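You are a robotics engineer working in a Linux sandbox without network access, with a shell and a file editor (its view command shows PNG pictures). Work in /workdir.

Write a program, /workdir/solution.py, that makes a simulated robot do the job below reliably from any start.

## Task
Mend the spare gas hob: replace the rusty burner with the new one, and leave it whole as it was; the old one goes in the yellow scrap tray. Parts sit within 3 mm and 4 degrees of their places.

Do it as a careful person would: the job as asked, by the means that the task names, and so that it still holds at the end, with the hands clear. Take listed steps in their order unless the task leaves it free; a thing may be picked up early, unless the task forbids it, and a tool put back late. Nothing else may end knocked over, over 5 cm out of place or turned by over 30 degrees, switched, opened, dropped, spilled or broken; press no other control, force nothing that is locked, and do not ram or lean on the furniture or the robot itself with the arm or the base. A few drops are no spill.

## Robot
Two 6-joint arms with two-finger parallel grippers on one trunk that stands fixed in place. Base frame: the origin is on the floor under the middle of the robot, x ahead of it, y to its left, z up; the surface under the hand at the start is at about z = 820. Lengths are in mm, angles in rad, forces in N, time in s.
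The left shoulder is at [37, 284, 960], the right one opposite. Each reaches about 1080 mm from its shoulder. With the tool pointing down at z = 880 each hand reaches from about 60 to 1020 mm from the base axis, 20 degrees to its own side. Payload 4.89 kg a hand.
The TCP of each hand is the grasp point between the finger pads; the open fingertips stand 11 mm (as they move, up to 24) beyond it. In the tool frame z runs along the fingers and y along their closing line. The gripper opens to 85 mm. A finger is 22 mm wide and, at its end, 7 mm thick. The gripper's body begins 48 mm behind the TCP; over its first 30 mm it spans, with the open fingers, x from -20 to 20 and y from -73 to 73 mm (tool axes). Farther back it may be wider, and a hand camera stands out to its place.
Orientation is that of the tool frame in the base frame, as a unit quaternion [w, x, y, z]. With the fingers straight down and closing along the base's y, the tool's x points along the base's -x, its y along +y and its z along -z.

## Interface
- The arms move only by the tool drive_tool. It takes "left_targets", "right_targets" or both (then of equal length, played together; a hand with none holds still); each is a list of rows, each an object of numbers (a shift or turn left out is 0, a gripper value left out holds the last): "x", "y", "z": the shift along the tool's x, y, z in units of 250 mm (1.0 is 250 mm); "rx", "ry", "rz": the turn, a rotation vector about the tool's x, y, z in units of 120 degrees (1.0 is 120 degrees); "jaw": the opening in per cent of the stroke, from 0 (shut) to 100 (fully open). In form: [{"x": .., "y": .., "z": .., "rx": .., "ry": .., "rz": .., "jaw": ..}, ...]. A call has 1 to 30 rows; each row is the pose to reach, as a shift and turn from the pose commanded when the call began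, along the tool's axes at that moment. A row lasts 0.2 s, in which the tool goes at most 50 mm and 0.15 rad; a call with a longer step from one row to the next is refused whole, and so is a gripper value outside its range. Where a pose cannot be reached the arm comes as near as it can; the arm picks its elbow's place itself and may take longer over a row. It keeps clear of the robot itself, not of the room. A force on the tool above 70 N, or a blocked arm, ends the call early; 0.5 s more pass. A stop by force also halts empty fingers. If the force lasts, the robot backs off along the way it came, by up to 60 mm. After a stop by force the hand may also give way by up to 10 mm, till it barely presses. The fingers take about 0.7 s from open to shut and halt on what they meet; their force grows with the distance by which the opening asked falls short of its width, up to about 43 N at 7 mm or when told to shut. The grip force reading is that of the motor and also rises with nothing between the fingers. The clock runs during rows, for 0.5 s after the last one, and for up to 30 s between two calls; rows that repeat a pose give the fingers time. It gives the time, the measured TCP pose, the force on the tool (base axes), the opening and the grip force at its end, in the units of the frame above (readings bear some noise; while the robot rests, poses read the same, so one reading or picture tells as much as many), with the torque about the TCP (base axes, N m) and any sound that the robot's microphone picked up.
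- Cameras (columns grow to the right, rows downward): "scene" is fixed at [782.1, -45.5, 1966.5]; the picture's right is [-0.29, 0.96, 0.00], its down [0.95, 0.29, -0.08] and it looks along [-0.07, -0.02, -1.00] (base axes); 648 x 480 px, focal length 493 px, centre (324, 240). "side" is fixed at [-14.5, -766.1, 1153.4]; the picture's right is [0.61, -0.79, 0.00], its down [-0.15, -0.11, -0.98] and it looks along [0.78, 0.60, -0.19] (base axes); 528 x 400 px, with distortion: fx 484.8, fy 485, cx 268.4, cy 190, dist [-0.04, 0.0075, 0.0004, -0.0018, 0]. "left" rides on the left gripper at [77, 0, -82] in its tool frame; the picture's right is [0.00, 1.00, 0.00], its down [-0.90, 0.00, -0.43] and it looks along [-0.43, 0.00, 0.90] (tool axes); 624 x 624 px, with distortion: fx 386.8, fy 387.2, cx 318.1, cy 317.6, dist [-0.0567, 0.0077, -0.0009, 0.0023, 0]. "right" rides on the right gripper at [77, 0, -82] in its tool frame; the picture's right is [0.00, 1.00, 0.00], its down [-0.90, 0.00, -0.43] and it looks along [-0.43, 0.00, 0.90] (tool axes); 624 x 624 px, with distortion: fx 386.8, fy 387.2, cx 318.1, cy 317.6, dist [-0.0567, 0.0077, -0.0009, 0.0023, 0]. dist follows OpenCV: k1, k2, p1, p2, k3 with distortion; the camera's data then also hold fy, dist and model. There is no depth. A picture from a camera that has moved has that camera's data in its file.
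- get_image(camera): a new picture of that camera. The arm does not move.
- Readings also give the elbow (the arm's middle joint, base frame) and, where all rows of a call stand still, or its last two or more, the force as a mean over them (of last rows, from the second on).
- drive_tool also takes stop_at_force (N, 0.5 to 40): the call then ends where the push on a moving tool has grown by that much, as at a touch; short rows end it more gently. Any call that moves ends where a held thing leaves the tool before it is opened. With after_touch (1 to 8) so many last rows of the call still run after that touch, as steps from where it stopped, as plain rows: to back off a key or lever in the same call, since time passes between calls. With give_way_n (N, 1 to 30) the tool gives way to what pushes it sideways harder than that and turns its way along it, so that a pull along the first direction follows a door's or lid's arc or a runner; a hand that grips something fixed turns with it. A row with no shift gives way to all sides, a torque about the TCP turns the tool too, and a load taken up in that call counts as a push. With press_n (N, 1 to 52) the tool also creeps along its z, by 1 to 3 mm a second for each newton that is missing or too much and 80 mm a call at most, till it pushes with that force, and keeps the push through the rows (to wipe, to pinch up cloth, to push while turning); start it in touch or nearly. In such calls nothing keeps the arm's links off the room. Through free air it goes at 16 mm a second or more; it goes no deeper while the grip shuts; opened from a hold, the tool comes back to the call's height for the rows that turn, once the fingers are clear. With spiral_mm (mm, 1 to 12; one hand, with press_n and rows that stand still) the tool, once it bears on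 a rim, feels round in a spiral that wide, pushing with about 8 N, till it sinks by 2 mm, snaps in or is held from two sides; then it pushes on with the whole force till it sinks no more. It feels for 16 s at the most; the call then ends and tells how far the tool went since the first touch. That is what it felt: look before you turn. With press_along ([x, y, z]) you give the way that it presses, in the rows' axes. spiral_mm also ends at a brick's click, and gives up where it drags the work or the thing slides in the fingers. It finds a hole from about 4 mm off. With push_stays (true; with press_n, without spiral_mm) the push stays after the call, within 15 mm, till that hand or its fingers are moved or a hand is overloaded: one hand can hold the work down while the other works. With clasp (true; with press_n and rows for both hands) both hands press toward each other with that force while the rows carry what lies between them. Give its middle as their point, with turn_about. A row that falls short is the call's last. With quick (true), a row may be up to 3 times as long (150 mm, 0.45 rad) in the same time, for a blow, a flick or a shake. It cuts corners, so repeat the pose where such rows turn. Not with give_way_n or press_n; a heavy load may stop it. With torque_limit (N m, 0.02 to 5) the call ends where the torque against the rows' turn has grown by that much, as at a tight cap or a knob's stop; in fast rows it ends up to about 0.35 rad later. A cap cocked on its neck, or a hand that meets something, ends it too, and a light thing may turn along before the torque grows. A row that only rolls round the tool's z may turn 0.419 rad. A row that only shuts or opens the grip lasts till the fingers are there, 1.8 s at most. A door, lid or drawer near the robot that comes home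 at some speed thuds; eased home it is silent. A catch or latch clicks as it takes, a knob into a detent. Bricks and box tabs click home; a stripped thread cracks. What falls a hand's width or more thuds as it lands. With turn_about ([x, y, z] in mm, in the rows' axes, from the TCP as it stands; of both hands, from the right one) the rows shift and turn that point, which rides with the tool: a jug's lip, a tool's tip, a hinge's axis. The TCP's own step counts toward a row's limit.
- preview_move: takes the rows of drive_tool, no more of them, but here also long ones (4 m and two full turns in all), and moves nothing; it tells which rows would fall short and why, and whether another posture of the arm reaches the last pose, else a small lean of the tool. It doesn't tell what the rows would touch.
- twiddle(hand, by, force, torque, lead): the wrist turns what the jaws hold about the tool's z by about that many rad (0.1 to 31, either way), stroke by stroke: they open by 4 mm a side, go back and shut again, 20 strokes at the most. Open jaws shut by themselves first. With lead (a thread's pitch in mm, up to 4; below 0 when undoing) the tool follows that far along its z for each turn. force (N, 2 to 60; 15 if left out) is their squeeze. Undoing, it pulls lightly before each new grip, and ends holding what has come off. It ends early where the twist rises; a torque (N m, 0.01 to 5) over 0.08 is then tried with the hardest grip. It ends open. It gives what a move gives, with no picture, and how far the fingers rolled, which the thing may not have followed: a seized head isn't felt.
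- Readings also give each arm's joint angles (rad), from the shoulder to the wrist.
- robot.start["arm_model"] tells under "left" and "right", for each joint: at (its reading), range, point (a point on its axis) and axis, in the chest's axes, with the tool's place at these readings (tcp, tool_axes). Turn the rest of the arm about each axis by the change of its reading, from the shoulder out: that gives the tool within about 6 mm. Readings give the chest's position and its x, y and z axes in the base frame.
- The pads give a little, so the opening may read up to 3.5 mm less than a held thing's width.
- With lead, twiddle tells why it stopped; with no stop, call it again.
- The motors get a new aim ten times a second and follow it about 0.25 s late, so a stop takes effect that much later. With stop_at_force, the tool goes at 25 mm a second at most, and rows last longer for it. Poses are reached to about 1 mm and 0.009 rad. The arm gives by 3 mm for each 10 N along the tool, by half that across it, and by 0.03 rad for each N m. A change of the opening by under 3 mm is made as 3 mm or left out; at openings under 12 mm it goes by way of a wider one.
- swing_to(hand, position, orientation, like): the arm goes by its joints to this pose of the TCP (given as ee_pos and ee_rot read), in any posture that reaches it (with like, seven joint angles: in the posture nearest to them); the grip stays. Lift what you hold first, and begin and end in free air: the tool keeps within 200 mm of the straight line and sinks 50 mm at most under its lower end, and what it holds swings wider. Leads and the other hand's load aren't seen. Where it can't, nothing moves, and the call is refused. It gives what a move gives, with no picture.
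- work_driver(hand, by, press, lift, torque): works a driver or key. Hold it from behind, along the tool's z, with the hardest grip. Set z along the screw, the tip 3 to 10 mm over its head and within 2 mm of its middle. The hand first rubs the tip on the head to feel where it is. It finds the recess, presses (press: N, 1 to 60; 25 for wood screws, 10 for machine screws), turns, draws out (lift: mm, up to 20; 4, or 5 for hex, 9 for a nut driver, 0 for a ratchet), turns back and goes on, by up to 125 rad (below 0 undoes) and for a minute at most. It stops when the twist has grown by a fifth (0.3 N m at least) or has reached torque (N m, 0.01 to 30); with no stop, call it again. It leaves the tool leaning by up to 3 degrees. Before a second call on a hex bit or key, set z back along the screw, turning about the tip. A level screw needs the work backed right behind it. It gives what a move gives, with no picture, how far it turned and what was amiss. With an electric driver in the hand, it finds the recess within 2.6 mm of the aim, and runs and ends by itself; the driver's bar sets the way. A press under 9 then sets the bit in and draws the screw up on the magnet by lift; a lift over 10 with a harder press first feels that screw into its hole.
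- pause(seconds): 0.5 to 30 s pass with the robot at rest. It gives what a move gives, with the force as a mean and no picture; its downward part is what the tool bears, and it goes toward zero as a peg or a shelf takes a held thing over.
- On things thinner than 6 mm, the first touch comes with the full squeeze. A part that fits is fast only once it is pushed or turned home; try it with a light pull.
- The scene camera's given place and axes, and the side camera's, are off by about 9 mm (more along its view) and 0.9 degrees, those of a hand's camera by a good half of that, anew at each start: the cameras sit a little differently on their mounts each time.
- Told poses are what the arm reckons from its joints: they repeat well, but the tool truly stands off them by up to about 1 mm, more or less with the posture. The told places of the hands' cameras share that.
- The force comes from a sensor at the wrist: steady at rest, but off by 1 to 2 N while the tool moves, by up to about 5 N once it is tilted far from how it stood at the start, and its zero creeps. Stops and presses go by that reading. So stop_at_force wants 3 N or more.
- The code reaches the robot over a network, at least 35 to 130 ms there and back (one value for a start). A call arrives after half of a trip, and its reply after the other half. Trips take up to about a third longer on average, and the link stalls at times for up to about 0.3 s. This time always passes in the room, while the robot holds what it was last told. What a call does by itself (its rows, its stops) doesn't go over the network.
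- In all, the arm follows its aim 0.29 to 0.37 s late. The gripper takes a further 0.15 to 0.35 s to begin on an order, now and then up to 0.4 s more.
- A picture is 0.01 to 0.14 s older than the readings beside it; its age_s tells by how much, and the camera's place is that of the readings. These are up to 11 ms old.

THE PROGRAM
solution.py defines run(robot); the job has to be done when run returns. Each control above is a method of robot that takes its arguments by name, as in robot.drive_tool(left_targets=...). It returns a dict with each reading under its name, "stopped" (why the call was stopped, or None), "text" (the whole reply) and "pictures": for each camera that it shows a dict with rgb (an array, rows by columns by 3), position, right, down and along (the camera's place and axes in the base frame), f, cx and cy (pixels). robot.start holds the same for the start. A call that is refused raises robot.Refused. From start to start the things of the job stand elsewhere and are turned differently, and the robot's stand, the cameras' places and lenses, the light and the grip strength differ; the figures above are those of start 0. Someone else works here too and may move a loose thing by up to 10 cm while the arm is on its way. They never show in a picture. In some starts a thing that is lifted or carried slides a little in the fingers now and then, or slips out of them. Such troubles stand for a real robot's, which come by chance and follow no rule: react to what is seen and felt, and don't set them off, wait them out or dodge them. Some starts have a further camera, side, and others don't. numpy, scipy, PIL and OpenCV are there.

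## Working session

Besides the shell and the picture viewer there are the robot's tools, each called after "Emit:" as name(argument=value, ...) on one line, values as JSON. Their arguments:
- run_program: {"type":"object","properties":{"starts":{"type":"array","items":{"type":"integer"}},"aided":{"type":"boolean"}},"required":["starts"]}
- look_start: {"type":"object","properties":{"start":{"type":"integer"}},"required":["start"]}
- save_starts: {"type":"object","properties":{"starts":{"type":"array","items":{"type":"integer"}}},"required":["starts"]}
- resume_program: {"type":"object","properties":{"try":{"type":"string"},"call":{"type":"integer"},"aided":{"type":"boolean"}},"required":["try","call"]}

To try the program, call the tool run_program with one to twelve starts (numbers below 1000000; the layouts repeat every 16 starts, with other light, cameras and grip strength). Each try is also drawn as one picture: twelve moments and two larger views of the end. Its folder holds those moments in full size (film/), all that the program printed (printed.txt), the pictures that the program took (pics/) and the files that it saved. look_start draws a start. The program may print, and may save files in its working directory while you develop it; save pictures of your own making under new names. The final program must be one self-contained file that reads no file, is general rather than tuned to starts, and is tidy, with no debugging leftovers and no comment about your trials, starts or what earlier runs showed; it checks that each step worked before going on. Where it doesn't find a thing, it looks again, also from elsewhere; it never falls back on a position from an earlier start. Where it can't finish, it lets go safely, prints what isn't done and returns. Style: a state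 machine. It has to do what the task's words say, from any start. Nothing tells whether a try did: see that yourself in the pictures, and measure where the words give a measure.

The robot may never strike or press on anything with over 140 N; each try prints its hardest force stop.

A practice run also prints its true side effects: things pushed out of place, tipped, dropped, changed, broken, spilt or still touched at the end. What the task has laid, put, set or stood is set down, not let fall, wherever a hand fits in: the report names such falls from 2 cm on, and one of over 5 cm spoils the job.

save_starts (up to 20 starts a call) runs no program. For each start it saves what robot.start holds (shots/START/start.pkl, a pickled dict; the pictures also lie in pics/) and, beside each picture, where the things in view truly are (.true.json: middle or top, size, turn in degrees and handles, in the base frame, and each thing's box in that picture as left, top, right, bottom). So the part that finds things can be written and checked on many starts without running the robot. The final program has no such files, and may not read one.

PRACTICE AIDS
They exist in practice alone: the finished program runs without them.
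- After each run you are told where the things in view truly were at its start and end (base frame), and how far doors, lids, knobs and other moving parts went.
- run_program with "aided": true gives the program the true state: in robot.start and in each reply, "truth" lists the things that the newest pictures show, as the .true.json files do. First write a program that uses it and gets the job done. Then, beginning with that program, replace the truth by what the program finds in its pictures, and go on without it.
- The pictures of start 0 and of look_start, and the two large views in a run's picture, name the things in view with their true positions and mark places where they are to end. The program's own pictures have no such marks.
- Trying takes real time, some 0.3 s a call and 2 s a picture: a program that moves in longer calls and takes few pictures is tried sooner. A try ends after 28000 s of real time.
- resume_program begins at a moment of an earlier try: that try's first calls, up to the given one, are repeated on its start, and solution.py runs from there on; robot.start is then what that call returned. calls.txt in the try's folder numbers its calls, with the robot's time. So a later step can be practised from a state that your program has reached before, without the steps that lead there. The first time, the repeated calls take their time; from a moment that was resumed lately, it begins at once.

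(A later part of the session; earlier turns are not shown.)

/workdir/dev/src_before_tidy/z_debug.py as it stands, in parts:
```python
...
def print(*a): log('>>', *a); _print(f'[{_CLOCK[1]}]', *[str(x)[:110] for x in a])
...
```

View /workdir/runs/027_start114/film.png

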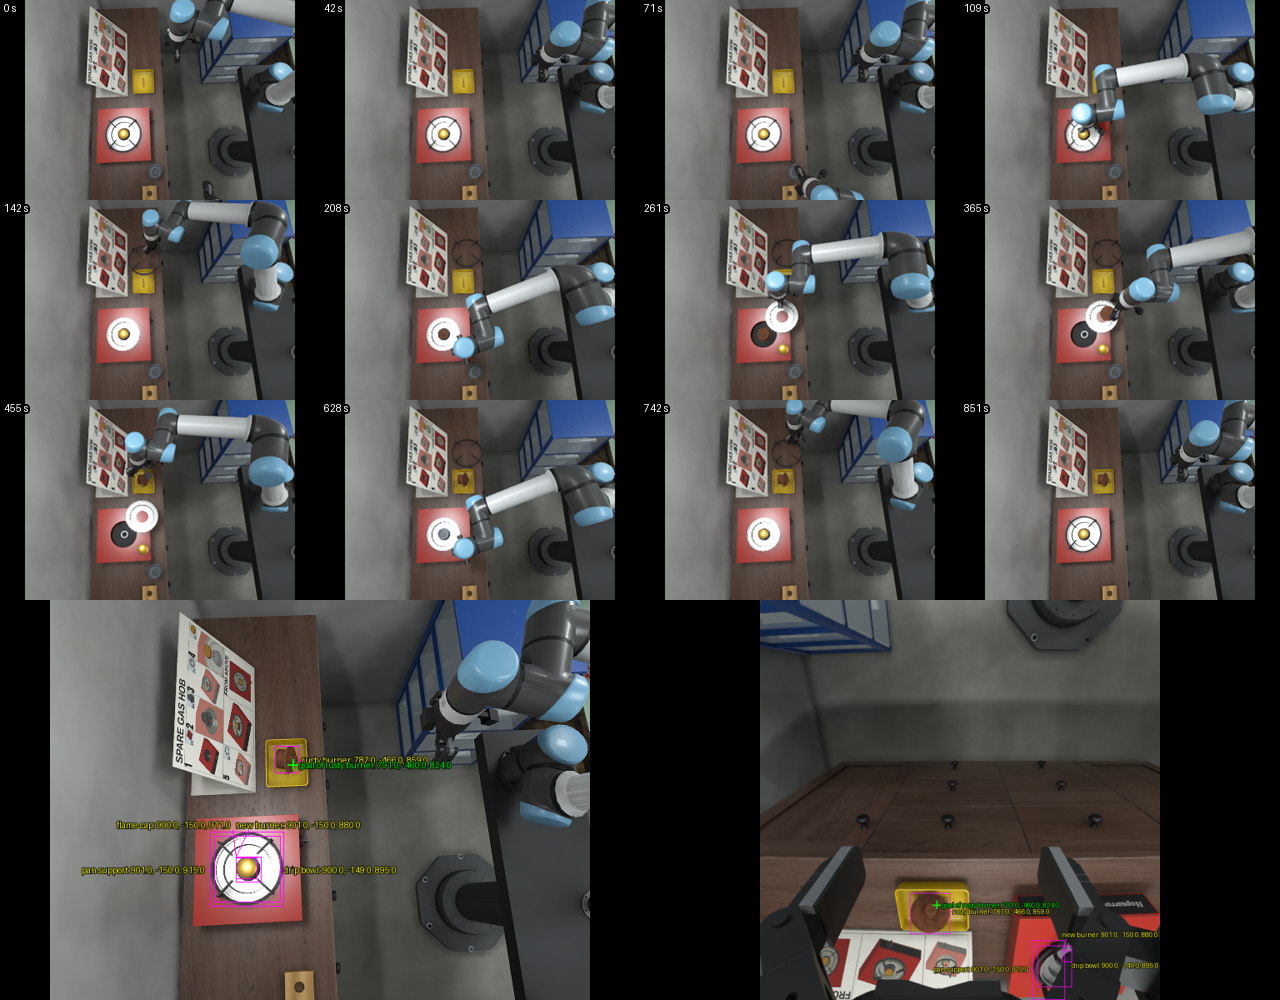

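Emit:
run_program(starts=[118,119,120,121,122,123,124,125,126,127,128,129])

```text
start 118: the program ran to its end; ended at 595 s after 318 calls; force stops 0; side effects: none; picture: runs/028_start118/film.png
truly, at the start (base frame, mm): new burner middle [868.0, 185.0, 848.0], turned -127.0 degrees; drip bowl middle [801.0, -50.0, 895.0], turned -90.0 degrees; flame cap middle [801.0, -50.0, 911.0], turned -90.0 degrees; pan support middle [801.0, -50.0, 915.0], turned -90.0 degrees; rusty burner middle [801.0, -50.0, 880.0], turned -90.0 degrees; yellow scrap tray top [691.0, -360.0, 824.0], turned -90.0 degrees; wooden block middle [676.0, 260.0, 832.0], turned -90.0 degrees; spare hob knob middle [652.0, -120.0, 860.0], turned to 0.0 degrees (shut 0.0, open 90.0); spare gas hob middle [801.0, -50.0, 857.0], turned -90.0 degrees; scrap tray middle [691.0, -360.0, 835.0], turned -90.0 degrees
truly, at the end (base frame, mm): new burner middle [801.0, -50.0, 880.0], turned -150.0 degrees; drip bowl middle [801.0, -50.0, 895.0], turned -93.0 degrees; flame cap middle [801.0, -50.0, 911.0], turned -90.0 degrees; pan support middle [801.0, -50.0, 915.0], turned -89.0 degrees; rusty burner middle [690.0, -360.0, 852.0], turned -76.0 degrees; yellow scrap tray top [691.0, -360.0, 824.0], turned -90.0 degrees; scrap tray middle [691.0, -360.0, 835.0], turned -90.0 degrees; wooden block middle [676.0, 260.0, 832.0], turned -90.0 degrees; spare hob knob middle [652.0, -120.0, 860.0], turned to 0.0 degrees (shut 0.0, open 90.0)
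truly, parts that move: spare hob knob turns from 0 (shut) to 90 (open) degrees: 0 at the start, 0 to 0 on the way, 0 at the end; top left dish cupboard drawer slides from 0 (shut) to 308 (open) mm: 0 at the start, 0 to 0 on the way, 0 at the end; top right dish cupboard drawer slides from 0 (shut) to 308 (open) mm: 0 at the start, 0 to 0 on the way, 0 at the end; right dish cupboard door turns from 0 (shut) to 108 (open) degrees: 0 at the start, 0 to 0 on the way, 0 at the end
The hob is whole again with the new burner, and the rusty one is in the scrap tray.

start 119: the program ran to its end; ended at 627 s after 340 calls; force stops 0; side effects: none; picture: runs/028_start119/film.png
truly, at the start (base frame, mm): new burner middle [736.0, 168.0, 854.0], turned -94.0 degrees; drip bowl middle [801.0, -50.0, 895.0], turned -90.0 degrees; flame cap middle [801.0, -50.0, 911.0], turned -90.0 degrees; pan support middle [801.0, -50.0, 915.0], turned -90.0 degrees; rusty burner middle [801.0, -50.0, 880.0], turned -90.0 degrees; yellow scrap tray top [691.0, -360.0, 824.0], turned -90.0 degrees; spare hob knob middle [652.0, -120.0, 860.0], turned to 0.0 degrees (shut 0.0, open 90.0); scrap tray middle [691.0, -360.0, 835.0], turned -90.0 degrees; wooden block middle [736.0, 168.0, 832.0], turned -94.0 degrees; gas hob leaflet middle [883.0, -435.0, 953.0], turned -88.0 degrees; spare gas hob middle [801.0, -50.0, 857.0], turned -90.0 degrees
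truly, at the end (base frame, mm): new burner middle [801.0, -50.0, 880.0], turned -68.0 degrees; drip bowl middle [801.0, -49.0, 895.0], turned -89.0 degrees; flame cap middle [801.0, -49.0, 911.0], turned -90.0 degrees; pan support middle [800.0, -50.0, 915.0], turned -89.0 degrees; rusty burner middle [691.0, -360.0, 852.0], turned -105.0 degrees; yellow scrap tray top [691.0, -360.0, 824.0], turned -90.0 degrees; scrap tray middle [691.0, -360.0, 835.0], turned -90.0 degrees; spare hob knob middle [652.0, -120.0, 860.0], turned to 0.0 degrees (shut 0.0, open 90.0)
truly, parts that move: spare hob knob turns from 0 (shut) to 90 (open) degrees: 0 at the start, 0 to 0 on the way, 0 at the end; top left dish cupboard drawer slides from 0 (shut) to 308 (open) mm: 0 at the start, 0 to 0 on the way, 0 at the end; top right dish cupboard drawer slides from 0 (shut) to 308 (open) mm: 0 at the start, 0 to 0 on the way, 0 at the end; right dish cupboard door turns from 0 (shut) to 108 (open) degrees: 0 at the start, 0 to 0 on the way, 0 at the end
The hob is whole again with the new burner, and the rusty one is in the scrap tray.

start 120: the program ran to its end; ended at 605 s after 331 calls; force stops 0; side effects: none; picture: runs/028_start120/film.png
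truly, at the start (base frame, mm): new burner middle [785.0, 175.0, 848.0], turned 12.0 degrees; drip bowl middle [801.0, -50.0, 895.0], turned -90.0 degrees; flame cap middle [801.0, -50.0, 911.0], turned -90.0 degrees; pan support middle [801.0, -50.0, 915.0], turned -90.0 degrees; rusty burner middle [801.0, -50.0, 880.0], turned -90.0 degrees; yellow scrap tray top [691.0, -360.0, 824.0], turned -90.0 degrees; wooden block middle [676.0, 260.0, 832.0], turned -90.0 degrees; scrap tray middle [691.0, -360.0, 835.0], turned -90.0 degrees; spare hob knob middle [652.0, -120.0, 860.0], turned to 0.0 degrees (shut 0.0, open 90.0); gas hob leaflet middle [869.0, -438.0, 953.0], turned -91.0 degrees; spare gas hob middle [801.0, -50.0, 857.0], turned -90.0 degrees
truly, at the end (base frame, mm): new burner middle [801.0, -50.0, 880.0], turned -37.0 degrees; drip bowl middle [800.0, -49.0, 895.0], turned -92.0 degrees; flame cap middle [800.0, -49.0, 911.0], turned -90.0 degrees; pan support middle [801.0, -50.0, 915.0], turned -90.0 degrees; rusty burner middle [690.0, -360.0, 852.0], turned -74.0 degrees; yellow scrap tray top [691.0, -360.0, 824.0], turned -90.0 degrees; scrap tray middle [691.0, -360.0, 835.0], turned -90.0 degrees; wooden block middle [676.0, 260.0, 832.0], turned -90.0 degrees; spare hob knob middle [652.0, -120.0, 860.0], turned to 0.0 degrees (shut 0.0, open 90.0)
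truly, parts that move: spare hob knob turns from 0 (shut) to 90 (open) degrees: 0 at the start, 0 to 0 on the way, 0 at the end; top left dish cupboard drawer slides from 0 (shut) to 308 (open) mm: 0 at the start, 0 to 0 on the way, 0 at the end; top right dish cupboard drawer slides from 0 (shut) to 308 (open) mm: 0 at the start, 0 to 0 on the way, 0 at the end; right dish cupboard door turns from 0 (shut) to 108 (open) degrees: 0 at the start, 0 to 0 on the way, 0 at the end
The hob is whole again with the new burner, and the rusty one is in the scrap tray.

start 121: the program ran to its end; ended at 617 s after 324 calls; force stops 0; side effects: none; picture: runs/028_start121/film.png
truly, at the start (base frame, mm): new burner middle [794.0, 177.0, 854.0], turned -84.0 degrees; drip bowl middle [851.0, -100.0, 895.0], turned -90.0 degrees; flame cap middle [851.0, -100.0, 911.0], turned -90.0 degrees; pan support middle [851.0, -100.0, 915.0], turned -90.0 degrees; rusty burner middle [851.0, -100.0, 880.0], turned -90.0 degrees; yellow scrap tray top [741.0, -410.0, 824.0], turned -90.0 degrees; wooden block middle [794.0, 177.0, 832.0], turned -84.0 degrees; spare hob knob middle [702.0, -170.0, 860.0], turned to 0.0 degrees (shut 0.0, open 90.0); scrap tray middle [741.0, -410.0, 835.0], turned -90.0 degrees
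truly, at the end (base frame, mm): new burner middle [851.0, -100.0, 880.0], turned -110.0 degrees; drip bowl middle [851.0, -102.0, 895.0], turned -93.0 degrees; flame cap middle [851.0, -100.0, 911.0], turned -85.0 degrees; pan support middle [851.0, -100.0, 915.0], turned -89.0 degrees; rusty burner middle [741.0, -410.0, 852.0], turned -90.0 degrees; yellow scrap tray top [741.0, -410.0, 824.0], turned -90.0 degrees; scrap tray middle [741.0, -410.0, 835.0], turned -90.0 degrees; spare hob knob middle [702.0, -170.0, 860.0], turned to 0.0 degrees (shut 0.0, open 90.0)
truly, parts that move: spare hob knob turns from 0 (shut) to 90 (open) degrees: 0 at the start, 0 to 0 on the way, 0 at the end; top left dish cupboard drawer slides from 0 (shut) to 308 (open) mm: 0 at the start, 0 to 0 on the way, 0 at the end; top right dish cupboard drawer slides from 0 (shut) to 308 (open) mm: 0 at the start, 0 to 0 on the way, 0 at the end; right dish cupboard door turns from 0 (shut) to 108 (open) degrees: 0 at the start, 0 to 0 on the way, 0 at the end
The hob is whole again with the new burner, and the rusty one is in the scrap tray.

start 122: the program ran to its end; ended at 596 s after 323 calls; force stops 0; side effects: none; picture: runs/028_start122/film.png
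truly, at the start (base frame, mm): new burner middle [807.0, 180.0, 848.0], turned -174.0 degrees; drip bowl middle [801.0, -50.0, 895.0], turned -90.0 degrees; flame cap middle [801.0, -50.0, 911.0], turned -90.0 degrees; pan support middle [801.0, -50.0, 915.0], turned -90.0 degrees; rusty burner middle [801.0, -50.0, 880.0], turned -90.0 degrees; yellow scrap tray top [691.0, -360.0, 824.0], turned -90.0 degrees; spare hob knob middle [652.0, -120.0, 860.0], turned to 0.0 degrees (shut 0.0, open 90.0); scrap tray middle [691.0, -360.0, 835.0], turned -90.0 degrees; wooden block middle [676.0, 260.0, 832.0], turned -90.0 degrees; gas hob leaflet middle [885.0, -453.0, 953.0], turned -86.0 degrees
truly, at the end (base frame, mm): new burner middle [801.0, -50.0, 880.0], turned 160.0 degrees; drip bowl middle [801.0, -50.0, 895.0], turned -87.0 degrees; flame cap middle [801.0, -50.0, 911.0], turned -89.0 degrees; pan support middle [802.0, -50.0, 915.0], turned -90.0 degrees; rusty burner middle [691.0, -360.0, 852.0], turned -75.0 degrees; yellow scrap tray top [691.0, -360.0, 824.0], turned -90.0 degrees; scrap tray middle [691.0, -360.0, 835.0], turned -90.0 degrees; wooden block middle [676.0, 260.0, 832.0], turned -90.0 degrees; spare hob knob middle [652.0, -120.0, 860.0], turned to 0.0 degrees (shut 0.0, open 90.0)
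truly, parts that move: spare hob knob turns from 0 (shut) to 90 (open) degrees: 0 at the start, 0 to 0 on the way, 0 at the end; top left dish cupboard drawer slides from 0 (shut) to 308 (open) mm: 0 at the start, 0 to 0 on the way, 0 at the end; top right dish cupboard drawer slides from 0 (shut) to 308 (open) mm: 0 at the start, 0 to 0 on the way, 0 at the end; right dish cupboard door turns from 0 (shut) to 108 (open) degrees: 0 at the start, 0 to 0 on the way, 0 at the end
The hob is whole again with the new burner, and the rusty one is in the scrap tray.

start 123: the program ran to its end; ended at 694 s after 379 calls; force stops 0; side effects: none; picture: runs/028_start123/film.png
truly, at the start (base frame, mm): new burner middle [829.0, 200.0, 848.0], turned -105.0 degrees; drip bowl middle [801.0, -50.0, 895.0], turned -90.0 degrees; flame cap middle [801.0, -50.0, 911.0], turned -90.0 degrees; pan support middle [801.0, -50.0, 915.0], turned -90.0 degrees; rusty burner middle [801.0, -50.0, 880.0], turned -90.0 degrees; yellow scrap tray top [691.0, -360.0, 824.0], turned -90.0 degrees; wooden block middle [676.0, 260.0, 832.0], turned -90.0 degrees; spare hob knob middle [652.0, -120.0, 860.0], turned to 0.0 degrees (shut 0.0, open 90.0); scrap tray middle [691.0, -360.0, 835.0], turned -90.0 degrees; spare gas hob middle [801.0, -50.0, 857.0], turned -90.0 degrees; gas hob leaflet middle [878.0, -474.0, 953.0], turned -90.0 degrees
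truly, at the end (base frame, mm): new burner middle [801.0, -50.0, 880.0], turned -130.0 degrees; drip bowl middle [801.0, -50.0, 895.0], turned -91.0 degrees; flame cap middle [800.0, -50.0, 911.0], turned -90.0 degrees; pan support middle [800.0, -51.0, 915.0], turned -90.0 degrees; rusty burner middle [691.0, -360.0, 852.0], turned -75.0 degrees; yellow scrap tray top [691.0, -360.0, 824.0], turned -90.0 degrees; scrap tray middle [691.0, -360.0, 835.0], turned -90.0 degrees; wooden block middle [676.0, 260.0, 832.0], turned -90.0 degrees; spare hob knob middle [652.0, -120.0, 860.0], turned to 0.0 degrees (shut 0.0, open 90.0)
truly, parts that move: spare hob knob turns from 0 (shut) to 90 (open) degrees: 0 at the start, 0 to 0 on the way, 0 at the end; top left dish cupboard drawer slides from 0 (shut) to 308 (open) mm: 0 at the start, 0 to 0 on the way, 0 at the end; top right dish cupboard drawer slides from 0 (shut) to 308 (open) mm: 0 at the start, 0 to 0 on the way, 0 at the end; right dish cupboard door turns from 0 (shut) to 108 (open) degrees: 0 at the start, 0 to 0 on the way, 0 at the end
carry: stopped in row 13 (left hand): the held thing left the tool; the commanded pose is now the measured one
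The hob is whole again with the new burner, and the rusty one is in the scrap tray.

start 124: the program ran to its end; ended at 684 s after 380 calls; force stops 0; side effects: none; picture: runs/028_start124/film.png
truly, at the start (base frame, mm): new burner middle [921.0, 82.0, 848.0], turned -104.0 degrees; drip bowl middle [801.0, -150.0, 895.0], turned -90.0 degrees; flame cap middle [801.0, -150.0, 911.0], turned -90.0 degrees; pan support middle [801.0, -150.0, 915.0], turned -90.0 degrees; rusty burner middle [801.0, -150.0, 880.0], turned -90.0 degrees; yellow scrap tray top [691.0, -460.0, 824.0], turned -90.0 degrees; spare hob knob middle [652.0, -220.0, 860.0], turned to 0.0 degrees (shut 0.0, open 90.0); wooden block middle [676.0, 160.0, 832.0], turned -90.0 degrees; scrap tray middle [691.0, -460.0, 835.0], turned -90.0 degrees; gas hob leaflet middle [888.0, -560.0, 953.0], turned -91.0 degrees; spare gas hob middle [801.0, -150.0, 857.0], turned -90.0 degrees
truly, at the end (base frame, mm): new burner middle [801.0, -150.0, 880.0], turned -121.0 degrees; drip bowl middle [801.0, -150.0, 895.0], turned -92.0 degrees; flame cap middle [801.0, -150.0, 911.0], turned -90.0 degrees; pan support middle [802.0, -150.0, 915.0], turned -90.0 degrees; rusty burner middle [691.0, -460.0, 852.0], turned -90.0 degrees; yellow scrap tray top [691.0, -460.0, 824.0], turned -90.0 degrees; spare hob knob middle [652.0, -220.0, 860.0], turned to 0.0 degrees (shut 0.0, open 90.0); scrap tray middle [691.0, -460.0, 835.0], turned -90.0 degrees; wooden block middle [676.0, 160.0, 832.0], turned -90.0 degrees
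truly, parts that move: spare hob knob turns from 0 (shut) to 90 (open) degrees: 0 at the start, 0 to 0 on the way, 0 at the end; top left dish cupboard drawer slides from 0 (shut) to 308 (open) mm: 0 at the start, 0 to 0 on the way, 0 at the end; top right dish cupboard drawer slides from 0 (shut) to 308 (open) mm: 0 at the start, 0 to 0 on the way, 0 at the end; right dish cupboard door turns from 0 (shut) to 108 (open) degrees: 0 at the start, 0 to 0 on the way, 0 at the end
carry: stopped in row 8 (right hand): the held thing left the tool; the commanded pose is now the measured one
The hob is whole again with the new burner, and the rusty one is in the scrap tray.

start 125: the program ran to its end; ended at 852 s after 484 calls; force stops 0; side effects: none; picture: runs/028_start125/film.png
truly, at the start (base frame, mm): new burner middle [807.0, 150.0, 854.0], turned -86.0 degrees; drip bowl middle [801.0, -50.0, 895.0], turned -90.0 degrees; flame cap middle [801.0, -50.0, 911.0], turned -90.0 degrees; pan support middle [801.0, -50.0, 915.0], turned -90.0 degrees; rusty burner middle [801.0, -50.0, 880.0], turned -90.0 degrees; yellow scrap tray top [691.0, -360.0, 824.0], turned -90.0 degrees; spare hob knob middle [652.0, -120.0, 860.0], turned to 0.0 degrees (shut 0.0, open 90.0); wooden block middle [807.0, 150.0, 832.0], turned -86.0 degrees; spare gas hob middle [801.0, -50.0, 857.0], turned -90.0 degrees; scrap tray middle [691.0, -360.0, 835.0], turned -90.0 degrees
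truly, at the end (base frame, mm): new burner middle [801.0, -51.0, 880.0], turned -55.0 degrees; drip bowl middle [800.0, -50.0, 895.0], turned -136.0 degrees; flame cap middle [801.0, -50.0, 911.0], turned -87.0 degrees; pan support middle [801.0, -51.0, 915.0], turned -90.0 degrees; rusty burner middle [690.0, -361.0, 852.0], turned -105.0 degrees; yellow scrap tray top [691.0, -360.0, 824.0], turned -90.0 degrees; scrap tray middle [691.0, -360.0, 835.0], turned -90.0 degrees; spare hob knob middle [652.0, -120.0, 860.0], turned to 0.0 degrees (shut 0.0, open 90.0)
truly, parts that move: spare hob knob turns from 0 (shut) to 90 (open) degrees: 0 at the start, 0 to 0 on the way, 0 at the end; top left dish cupboard drawer slides from 0 (shut) to 308 (open) mm: 0 at the start, 0 to 0 on the way, 0 at the end; top right dish cupboard drawer slides from 0 (shut) to 308 (open) mm: 0 at the start, 0 to 0 on the way, 0 at the end; left dish cupboard door turns from 0 (shut) to 108 (open) degrees: 0 at the start, 0 to 0 on the way, 0 at the end; right dish cupboard door turns from 0 (shut) to 108 (open) degrees: 0 at the start, 0 to 0 on the way, 0 at the end
carry: stopped in row 7 (right hand): the held thing left the tool; the commanded pose is now the measured one
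carry: stopped in row 7 (left hand): the held thing left the tool; the commanded pose is now the measured one
approach: the pan support isn't seen where it was
The hob is whole again with the new burner, and the rusty one is in the scrap tray.

start 126: the program ran to its end; ended at 626 s after 334 calls; force stops 0; side effects: none; picture: runs/028_start126/film.png
truly, at the start (base frame, mm): new burner middle [855.0, 215.0, 848.0], turned 160.0 degrees; drip bowl middle [801.0, -50.0, 895.0], turned -90.0 degrees; flame cap middle [801.0, -50.0, 911.0], turned -90.0 degrees; pan support middle [801.0, -50.0, 915.0], turned -90.0 degrees; rusty burner middle [801.0, -50.0, 880.0], turned -90.0 degrees; yellow scrap tray top [691.0, -360.0, 824.0], turned -90.0 degrees; wooden block middle [676.0, 260.0, 832.0], turned -90.0 degrees; scrap tray middle [691.0, -360.0, 835.0], turned -90.0 degrees; spare hob knob middle [652.0, -120.0, 860.0], turned to 0.0 degrees (shut 0.0, open 90.0); spare gas hob middle [801.0, -50.0, 857.0], turned -90.0 degrees; gas hob leaflet middle [883.0, -427.0, 953.0], turned -89.0 degrees
truly, at the end (base frame, mm): new burner middle [801.0, -50.0, 880.0], turned 135.0 degrees; drip bowl middle [802.0, -50.0, 895.0], turned -91.0 degrees; flame cap middle [801.0, -50.0, 911.0], turned -90.0 degrees; pan support middle [801.0, -51.0, 915.0], turned -90.0 degrees; rusty burner middle [691.0, -360.0, 852.0], turned -75.0 degrees; yellow scrap tray top [691.0, -360.0, 824.0], turned -90.0 degrees; scrap tray middle [691.0, -360.0, 835.0], turned -90.0 degrees; wooden block middle [676.0, 260.0, 832.0], turned -90.0 degrees; spare hob knob middle [652.0, -120.0, 860.0], turned to 0.0 degrees (shut 0.0, open 90.0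)
truly, parts that move: spare hob knob turns from 0 (shut) to 90 (open) degrees: 0 at the start, 0 to 0 on the way, 0 at the end; top left dish cupboard drawer slides from 0 (shut) to 308 (open) mm: 0 at the start, 0 to 0 on the way, 0 at the end; top right dish cupboard drawer slides from 0 (shut) to 308 (open) mm: 0 at the start, 0 to 0 on the way, 0 at the end; right dish cupboard door turns from 0 (shut) to 108 (open) degrees: 0 at the start, 0 to 0 on the way, 0 at the end
The hob is whole again with the new burner, and the rusty one is in the scrap tray.

start 127: the program ran to its end; ended at 622 s after 322 calls; force stops 0; side effects: none; picture: runs/028_start127/film.png
truly, at the start (base frame, mm): new burner middle [914.0, 187.0, 848.0], turned -137.0 degrees; drip bowl middle [851.0, -100.0, 895.0], turned -90.0 degrees; flame cap middle [851.0, -100.0, 911.0], turned -90.0 degrees; pan support middle [851.0, -100.0, 915.0], turned -90.0 degrees; rusty burner middle [851.0, -100.0, 880.0], turned -90.0 degrees; yellow scrap tray top [741.0, -410.0, 824.0], turned -90.0 degrees; wooden block middle [726.0, 210.0, 832.0], turned -90.0 degrees; spare hob knob middle [702.0, -170.0, 860.0], turned to 0.0 degrees (shut 0.0, open 90.0); scrap tray middle [741.0, -410.0, 835.0], turned -90.0 degrees; gas hob leaflet middle [926.0, -492.0, 953.0], turned -92.0 degrees
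truly, at the end (base frame, mm): new burner middle [851.0, -100.0, 880.0], turned -162.0 degrees; drip bowl middle [850.0, -100.0, 895.0], turned -90.0 degrees; flame cap middle [851.0, -100.0, 911.0], turned -90.0 degrees; pan support middle [852.0, -101.0, 915.0], turned -90.0 degrees; rusty burner middle [741.0, -410.0, 852.0], turned -90.0 degrees; yellow scrap tray top [741.0, -410.0, 824.0], turned -90.0 degrees; scrap tray middle [741.0, -410.0, 835.0], turned -90.0 degrees; spare hob knob middle [702.0, -170.0, 860.0], turned to 0.0 degrees (shut 0.0, open 90.0)
truly, parts that move: spare hob knob turns from 0 (shut) to 90 (open) degrees: 0 at the start, 0 to 0 on the way, 0 at the end; top left dish cupboard drawer slides from 0 (shut) to 308 (open) mm: 0 at the start, 0 to 0 on the way, 0 at the end; top right dish cupboard drawer slides from 0 (shut) to 308 (open) mm: 0 at the start, 0 to 0 on the way, 0 at the end; right dish cupboard door turns from 0 (shut) to 108 (open) degrees: 0 at the start, 0 to 0 on the way, 0 at the end
The hob is whole again with the new burner, and the rusty one is in the scrap tray.

start 128: the program ran to its end; ended at 643 s after 351 calls; force stops 0; side effects: none; picture: runs/028_start128/film.png
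truly, at the start (base frame, mm): new burner middle [885.0, 248.0, 848.0], turned 116.0 degrees; drip bowl middle [801.0, -50.0, 895.0], turned -90.0 degrees; flame cap middle [801.0, -50.0, 911.0], turned -90.0 degrees; pan support middle [801.0, -50.0, 915.0], turned -90.0 degrees; rusty burner middle [801.0, -50.0, 880.0], turned -90.0 degrees; yellow scrap tray top [691.0, -360.0, 824.0], turned -90.0 degrees; wooden block middle [676.0, 260.0, 832.0], turned -90.0 degrees; spare hob knob middle [652.0, -120.0, 860.0], turned to 0.0 degrees (shut 0.0, open 90.0); spare gas hob middle [801.0, -50.0, 857.0], turned -90.0 degrees; scrap tray middle [691.0, -360.0, 835.0], turned -90.0 degrees
truly, at the end (base frame, mm): new burner middle [800.0, -50.0, 880.0], turned 86.0 degrees; drip bowl middle [802.0, -49.0, 895.0], turned -92.0 degrees; flame cap middle [801.0, -50.0, 911.0], turned -91.0 degrees; pan support middle [801.0, -51.0, 915.0], turned -90.0 degrees; rusty burner middle [691.0, -360.0, 852.0], turned -75.0 degrees; yellow scrap tray top [691.0, -360.0, 824.0], turned -90.0 degrees; scrap tray middle [691.0, -360.0, 835.0], turned -90.0 degrees; wooden block middle [676.0, 260.0, 832.0], turned -90.0 degrees; spare hob knob middle [652.0, -120.0, 860.0], turned to -0.0 degrees (shut 0.0, open 90.0)
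truly, parts that move: spare hob knob turns from 0 (shut) to 90 (open) degrees: 0 at the start, 0 to 0 on the way, -0 at the end; top left dish cupboard drawer slides from 0 (shut) to 308 (open) mm: 0 at the start, 0 to 0 on the way, 0 at the end; top right dish cupboard drawer slides from 0 (shut) to 308 (open) mm: 0 at the start, 0 to 0 on the way, 0 at the end; right dish cupboard door turns from 0 (shut) to 108 (open) degrees: 0 at the start, 0 to 0 on the way, 0 at the end
The hob is whole again with the new burner, and the rusty one is in the scrap tray.

start 129: the program ran to its end; ended at 624 s after 321 calls; force stops 0; side effects: none; picture: runs/028_start129/film.png
truly, at the start (base frame, mm): new burner middle [640.0, 56.0, 848.0], turned 2.0 degrees; drip bowl middle [801.0, -150.0, 895.0], turned -90.0 degrees; flame cap middle [801.0, -150.0, 911.0], turned -90.0 degrees; pan support middle [801.0, -150.0, 915.0], turned -90.0 degrees; rusty burner middle [801.0, -150.0, 880.0], turned -90.0 degrees; yellow scrap tray top [691.0, -460.0, 824.0], turned -90.0 degrees; spare hob knob middle [652.0, -220.0, 860.0], turned to 0.0 degrees (shut 0.0, open 90.0); wooden block middle [676.0, 160.0, 832.0], turned -90.0 degrees
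truly, at the end (base frame, mm): new burner middle [801.0, -150.0, 880.0], turned -34.0 degrees; drip bowl middle [801.0, -151.0, 895.0], turned -89.0 degrees; flame cap middle [801.0, -150.0, 911.0], turned -90.0 degrees; pan support middle [801.0, -150.0, 915.0], turned -90.0 degrees; rusty burner middle [691.0, -460.0, 852.0], turned -120.0 degrees; yellow scrap tray top [691.0, -460.0, 824.0], turned -90.0 degrees; spare hob knob middle [652.0, -220.0, 860.0], turned to 0.0 degrees (shut 0.0, open 90.0); scrap tray middle [691.0, -460.0, 835.0], turned -90.0 degrees; wooden block middle [676.0, 160.0, 832.0], turned -90.0 degrees
truly, parts that move: spare hob knob turns from 0 (shut) to 90 (open) degrees: 0 at the start, 0 to 0 on the way, 0 at the end; top left dish cupboard drawer slides from 0 (shut) to 308 (open) mm: 0 at the start, 0 to 0 on the way, 0 at the end; top right dish cupboard drawer slides from 0 (shut) to 308 (open) mm: 0 at the start, 0 to 0 on the way, 0 at the end; right dish cupboard door turns from 0 (shut) to 108 (open) degrees: 0 at the start, 0 to 0 on the way, 0 at the end
The hob is whole again with the new burner, and the rusty one is in the scrap tray.
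```

```bash
cd /workdir/dev; pkill -f 'seq 1 1500'; sort -k3 -n mem.log | head -3; tail -1 mem.log; ls ../runs/028_start125/film
```

```text
04:56:30 MemAvailable: 1832760 kB oom_kill 3
04:56:29 MemAvailable: 1846092 kB oom_kill 3
04:56:28 MemAvailable: 1879620 kB oom_kill 3
05:06:15 MemAvailable: 3695576 kB oom_kill 3
00_0s.png
01_42s.png
02_68s.png
03_105s.png
04_151s.png
05_193s.png
06_275s.png
07_344s.png
08_486s.png
09_673s.png
10_747s.png
11_852s.png
```

View /workdir/runs/028_start125/film.png

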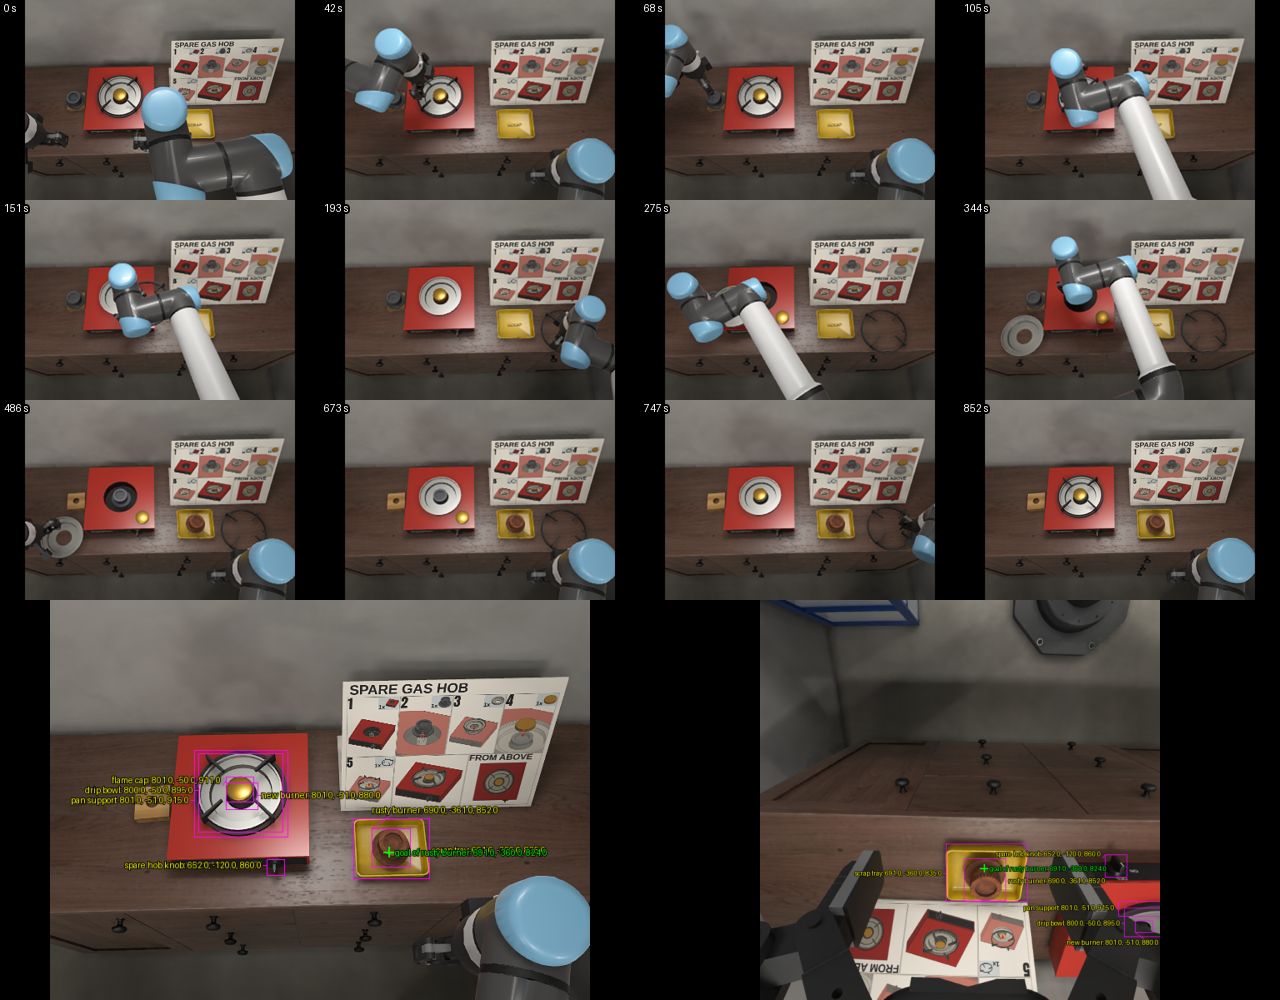

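```bash
cd /workdir/dev; cat > mt.py <<'E'
import sys, glob, os, cv2, numpy as np
run, t0, t1, step = sys.argv[1], float(sys.argv[2]), float(sys.argv[3]), int(sys.argv[4]) if len(sys.argv) > 4 else 1
d = f'/workdir/runs/{run}'
times = [float(l.split()[1]) for l in open(d + '/calls.txt') if 'get_image' in l]
files = [f for f in sorted(glob.glob(d + '/pics/*.png'), key=lambda f: int(os.path.basename(f).split('_')[0])) if not os.path.basename(f).startswith('000_')]
sel = [(t, f) for t, f in zip(times, files) if t0 <= t <= t1][::step][:24]
ims = []
for t, f in sel:
    im = cv2.resize(cv2.imread(f), (300, 300), interpolation=cv2.INTER_AREA)
    if 'scene' not in f: im = np.ascontiguousarray(im[::-1, ::-1])
    cv2.putText(im, f'{t:.0f}s {os.path.basename(f)[:-4]}', (4, 16), 0, .5, (0, 255, 255), 1); ims.append(im)
while len(ims) % 6: ims.append(np.zeros((300, 300, 3), np.uint8))
cv2.imwrite('/workdir/dev/v.png', np.vstack([np.hstack(ims[i:i + 6]) for i in range(0, len(ims), 6)]))
print(len(sel))
E
python mt.py 028_start125 120 345
```

```text
24
```

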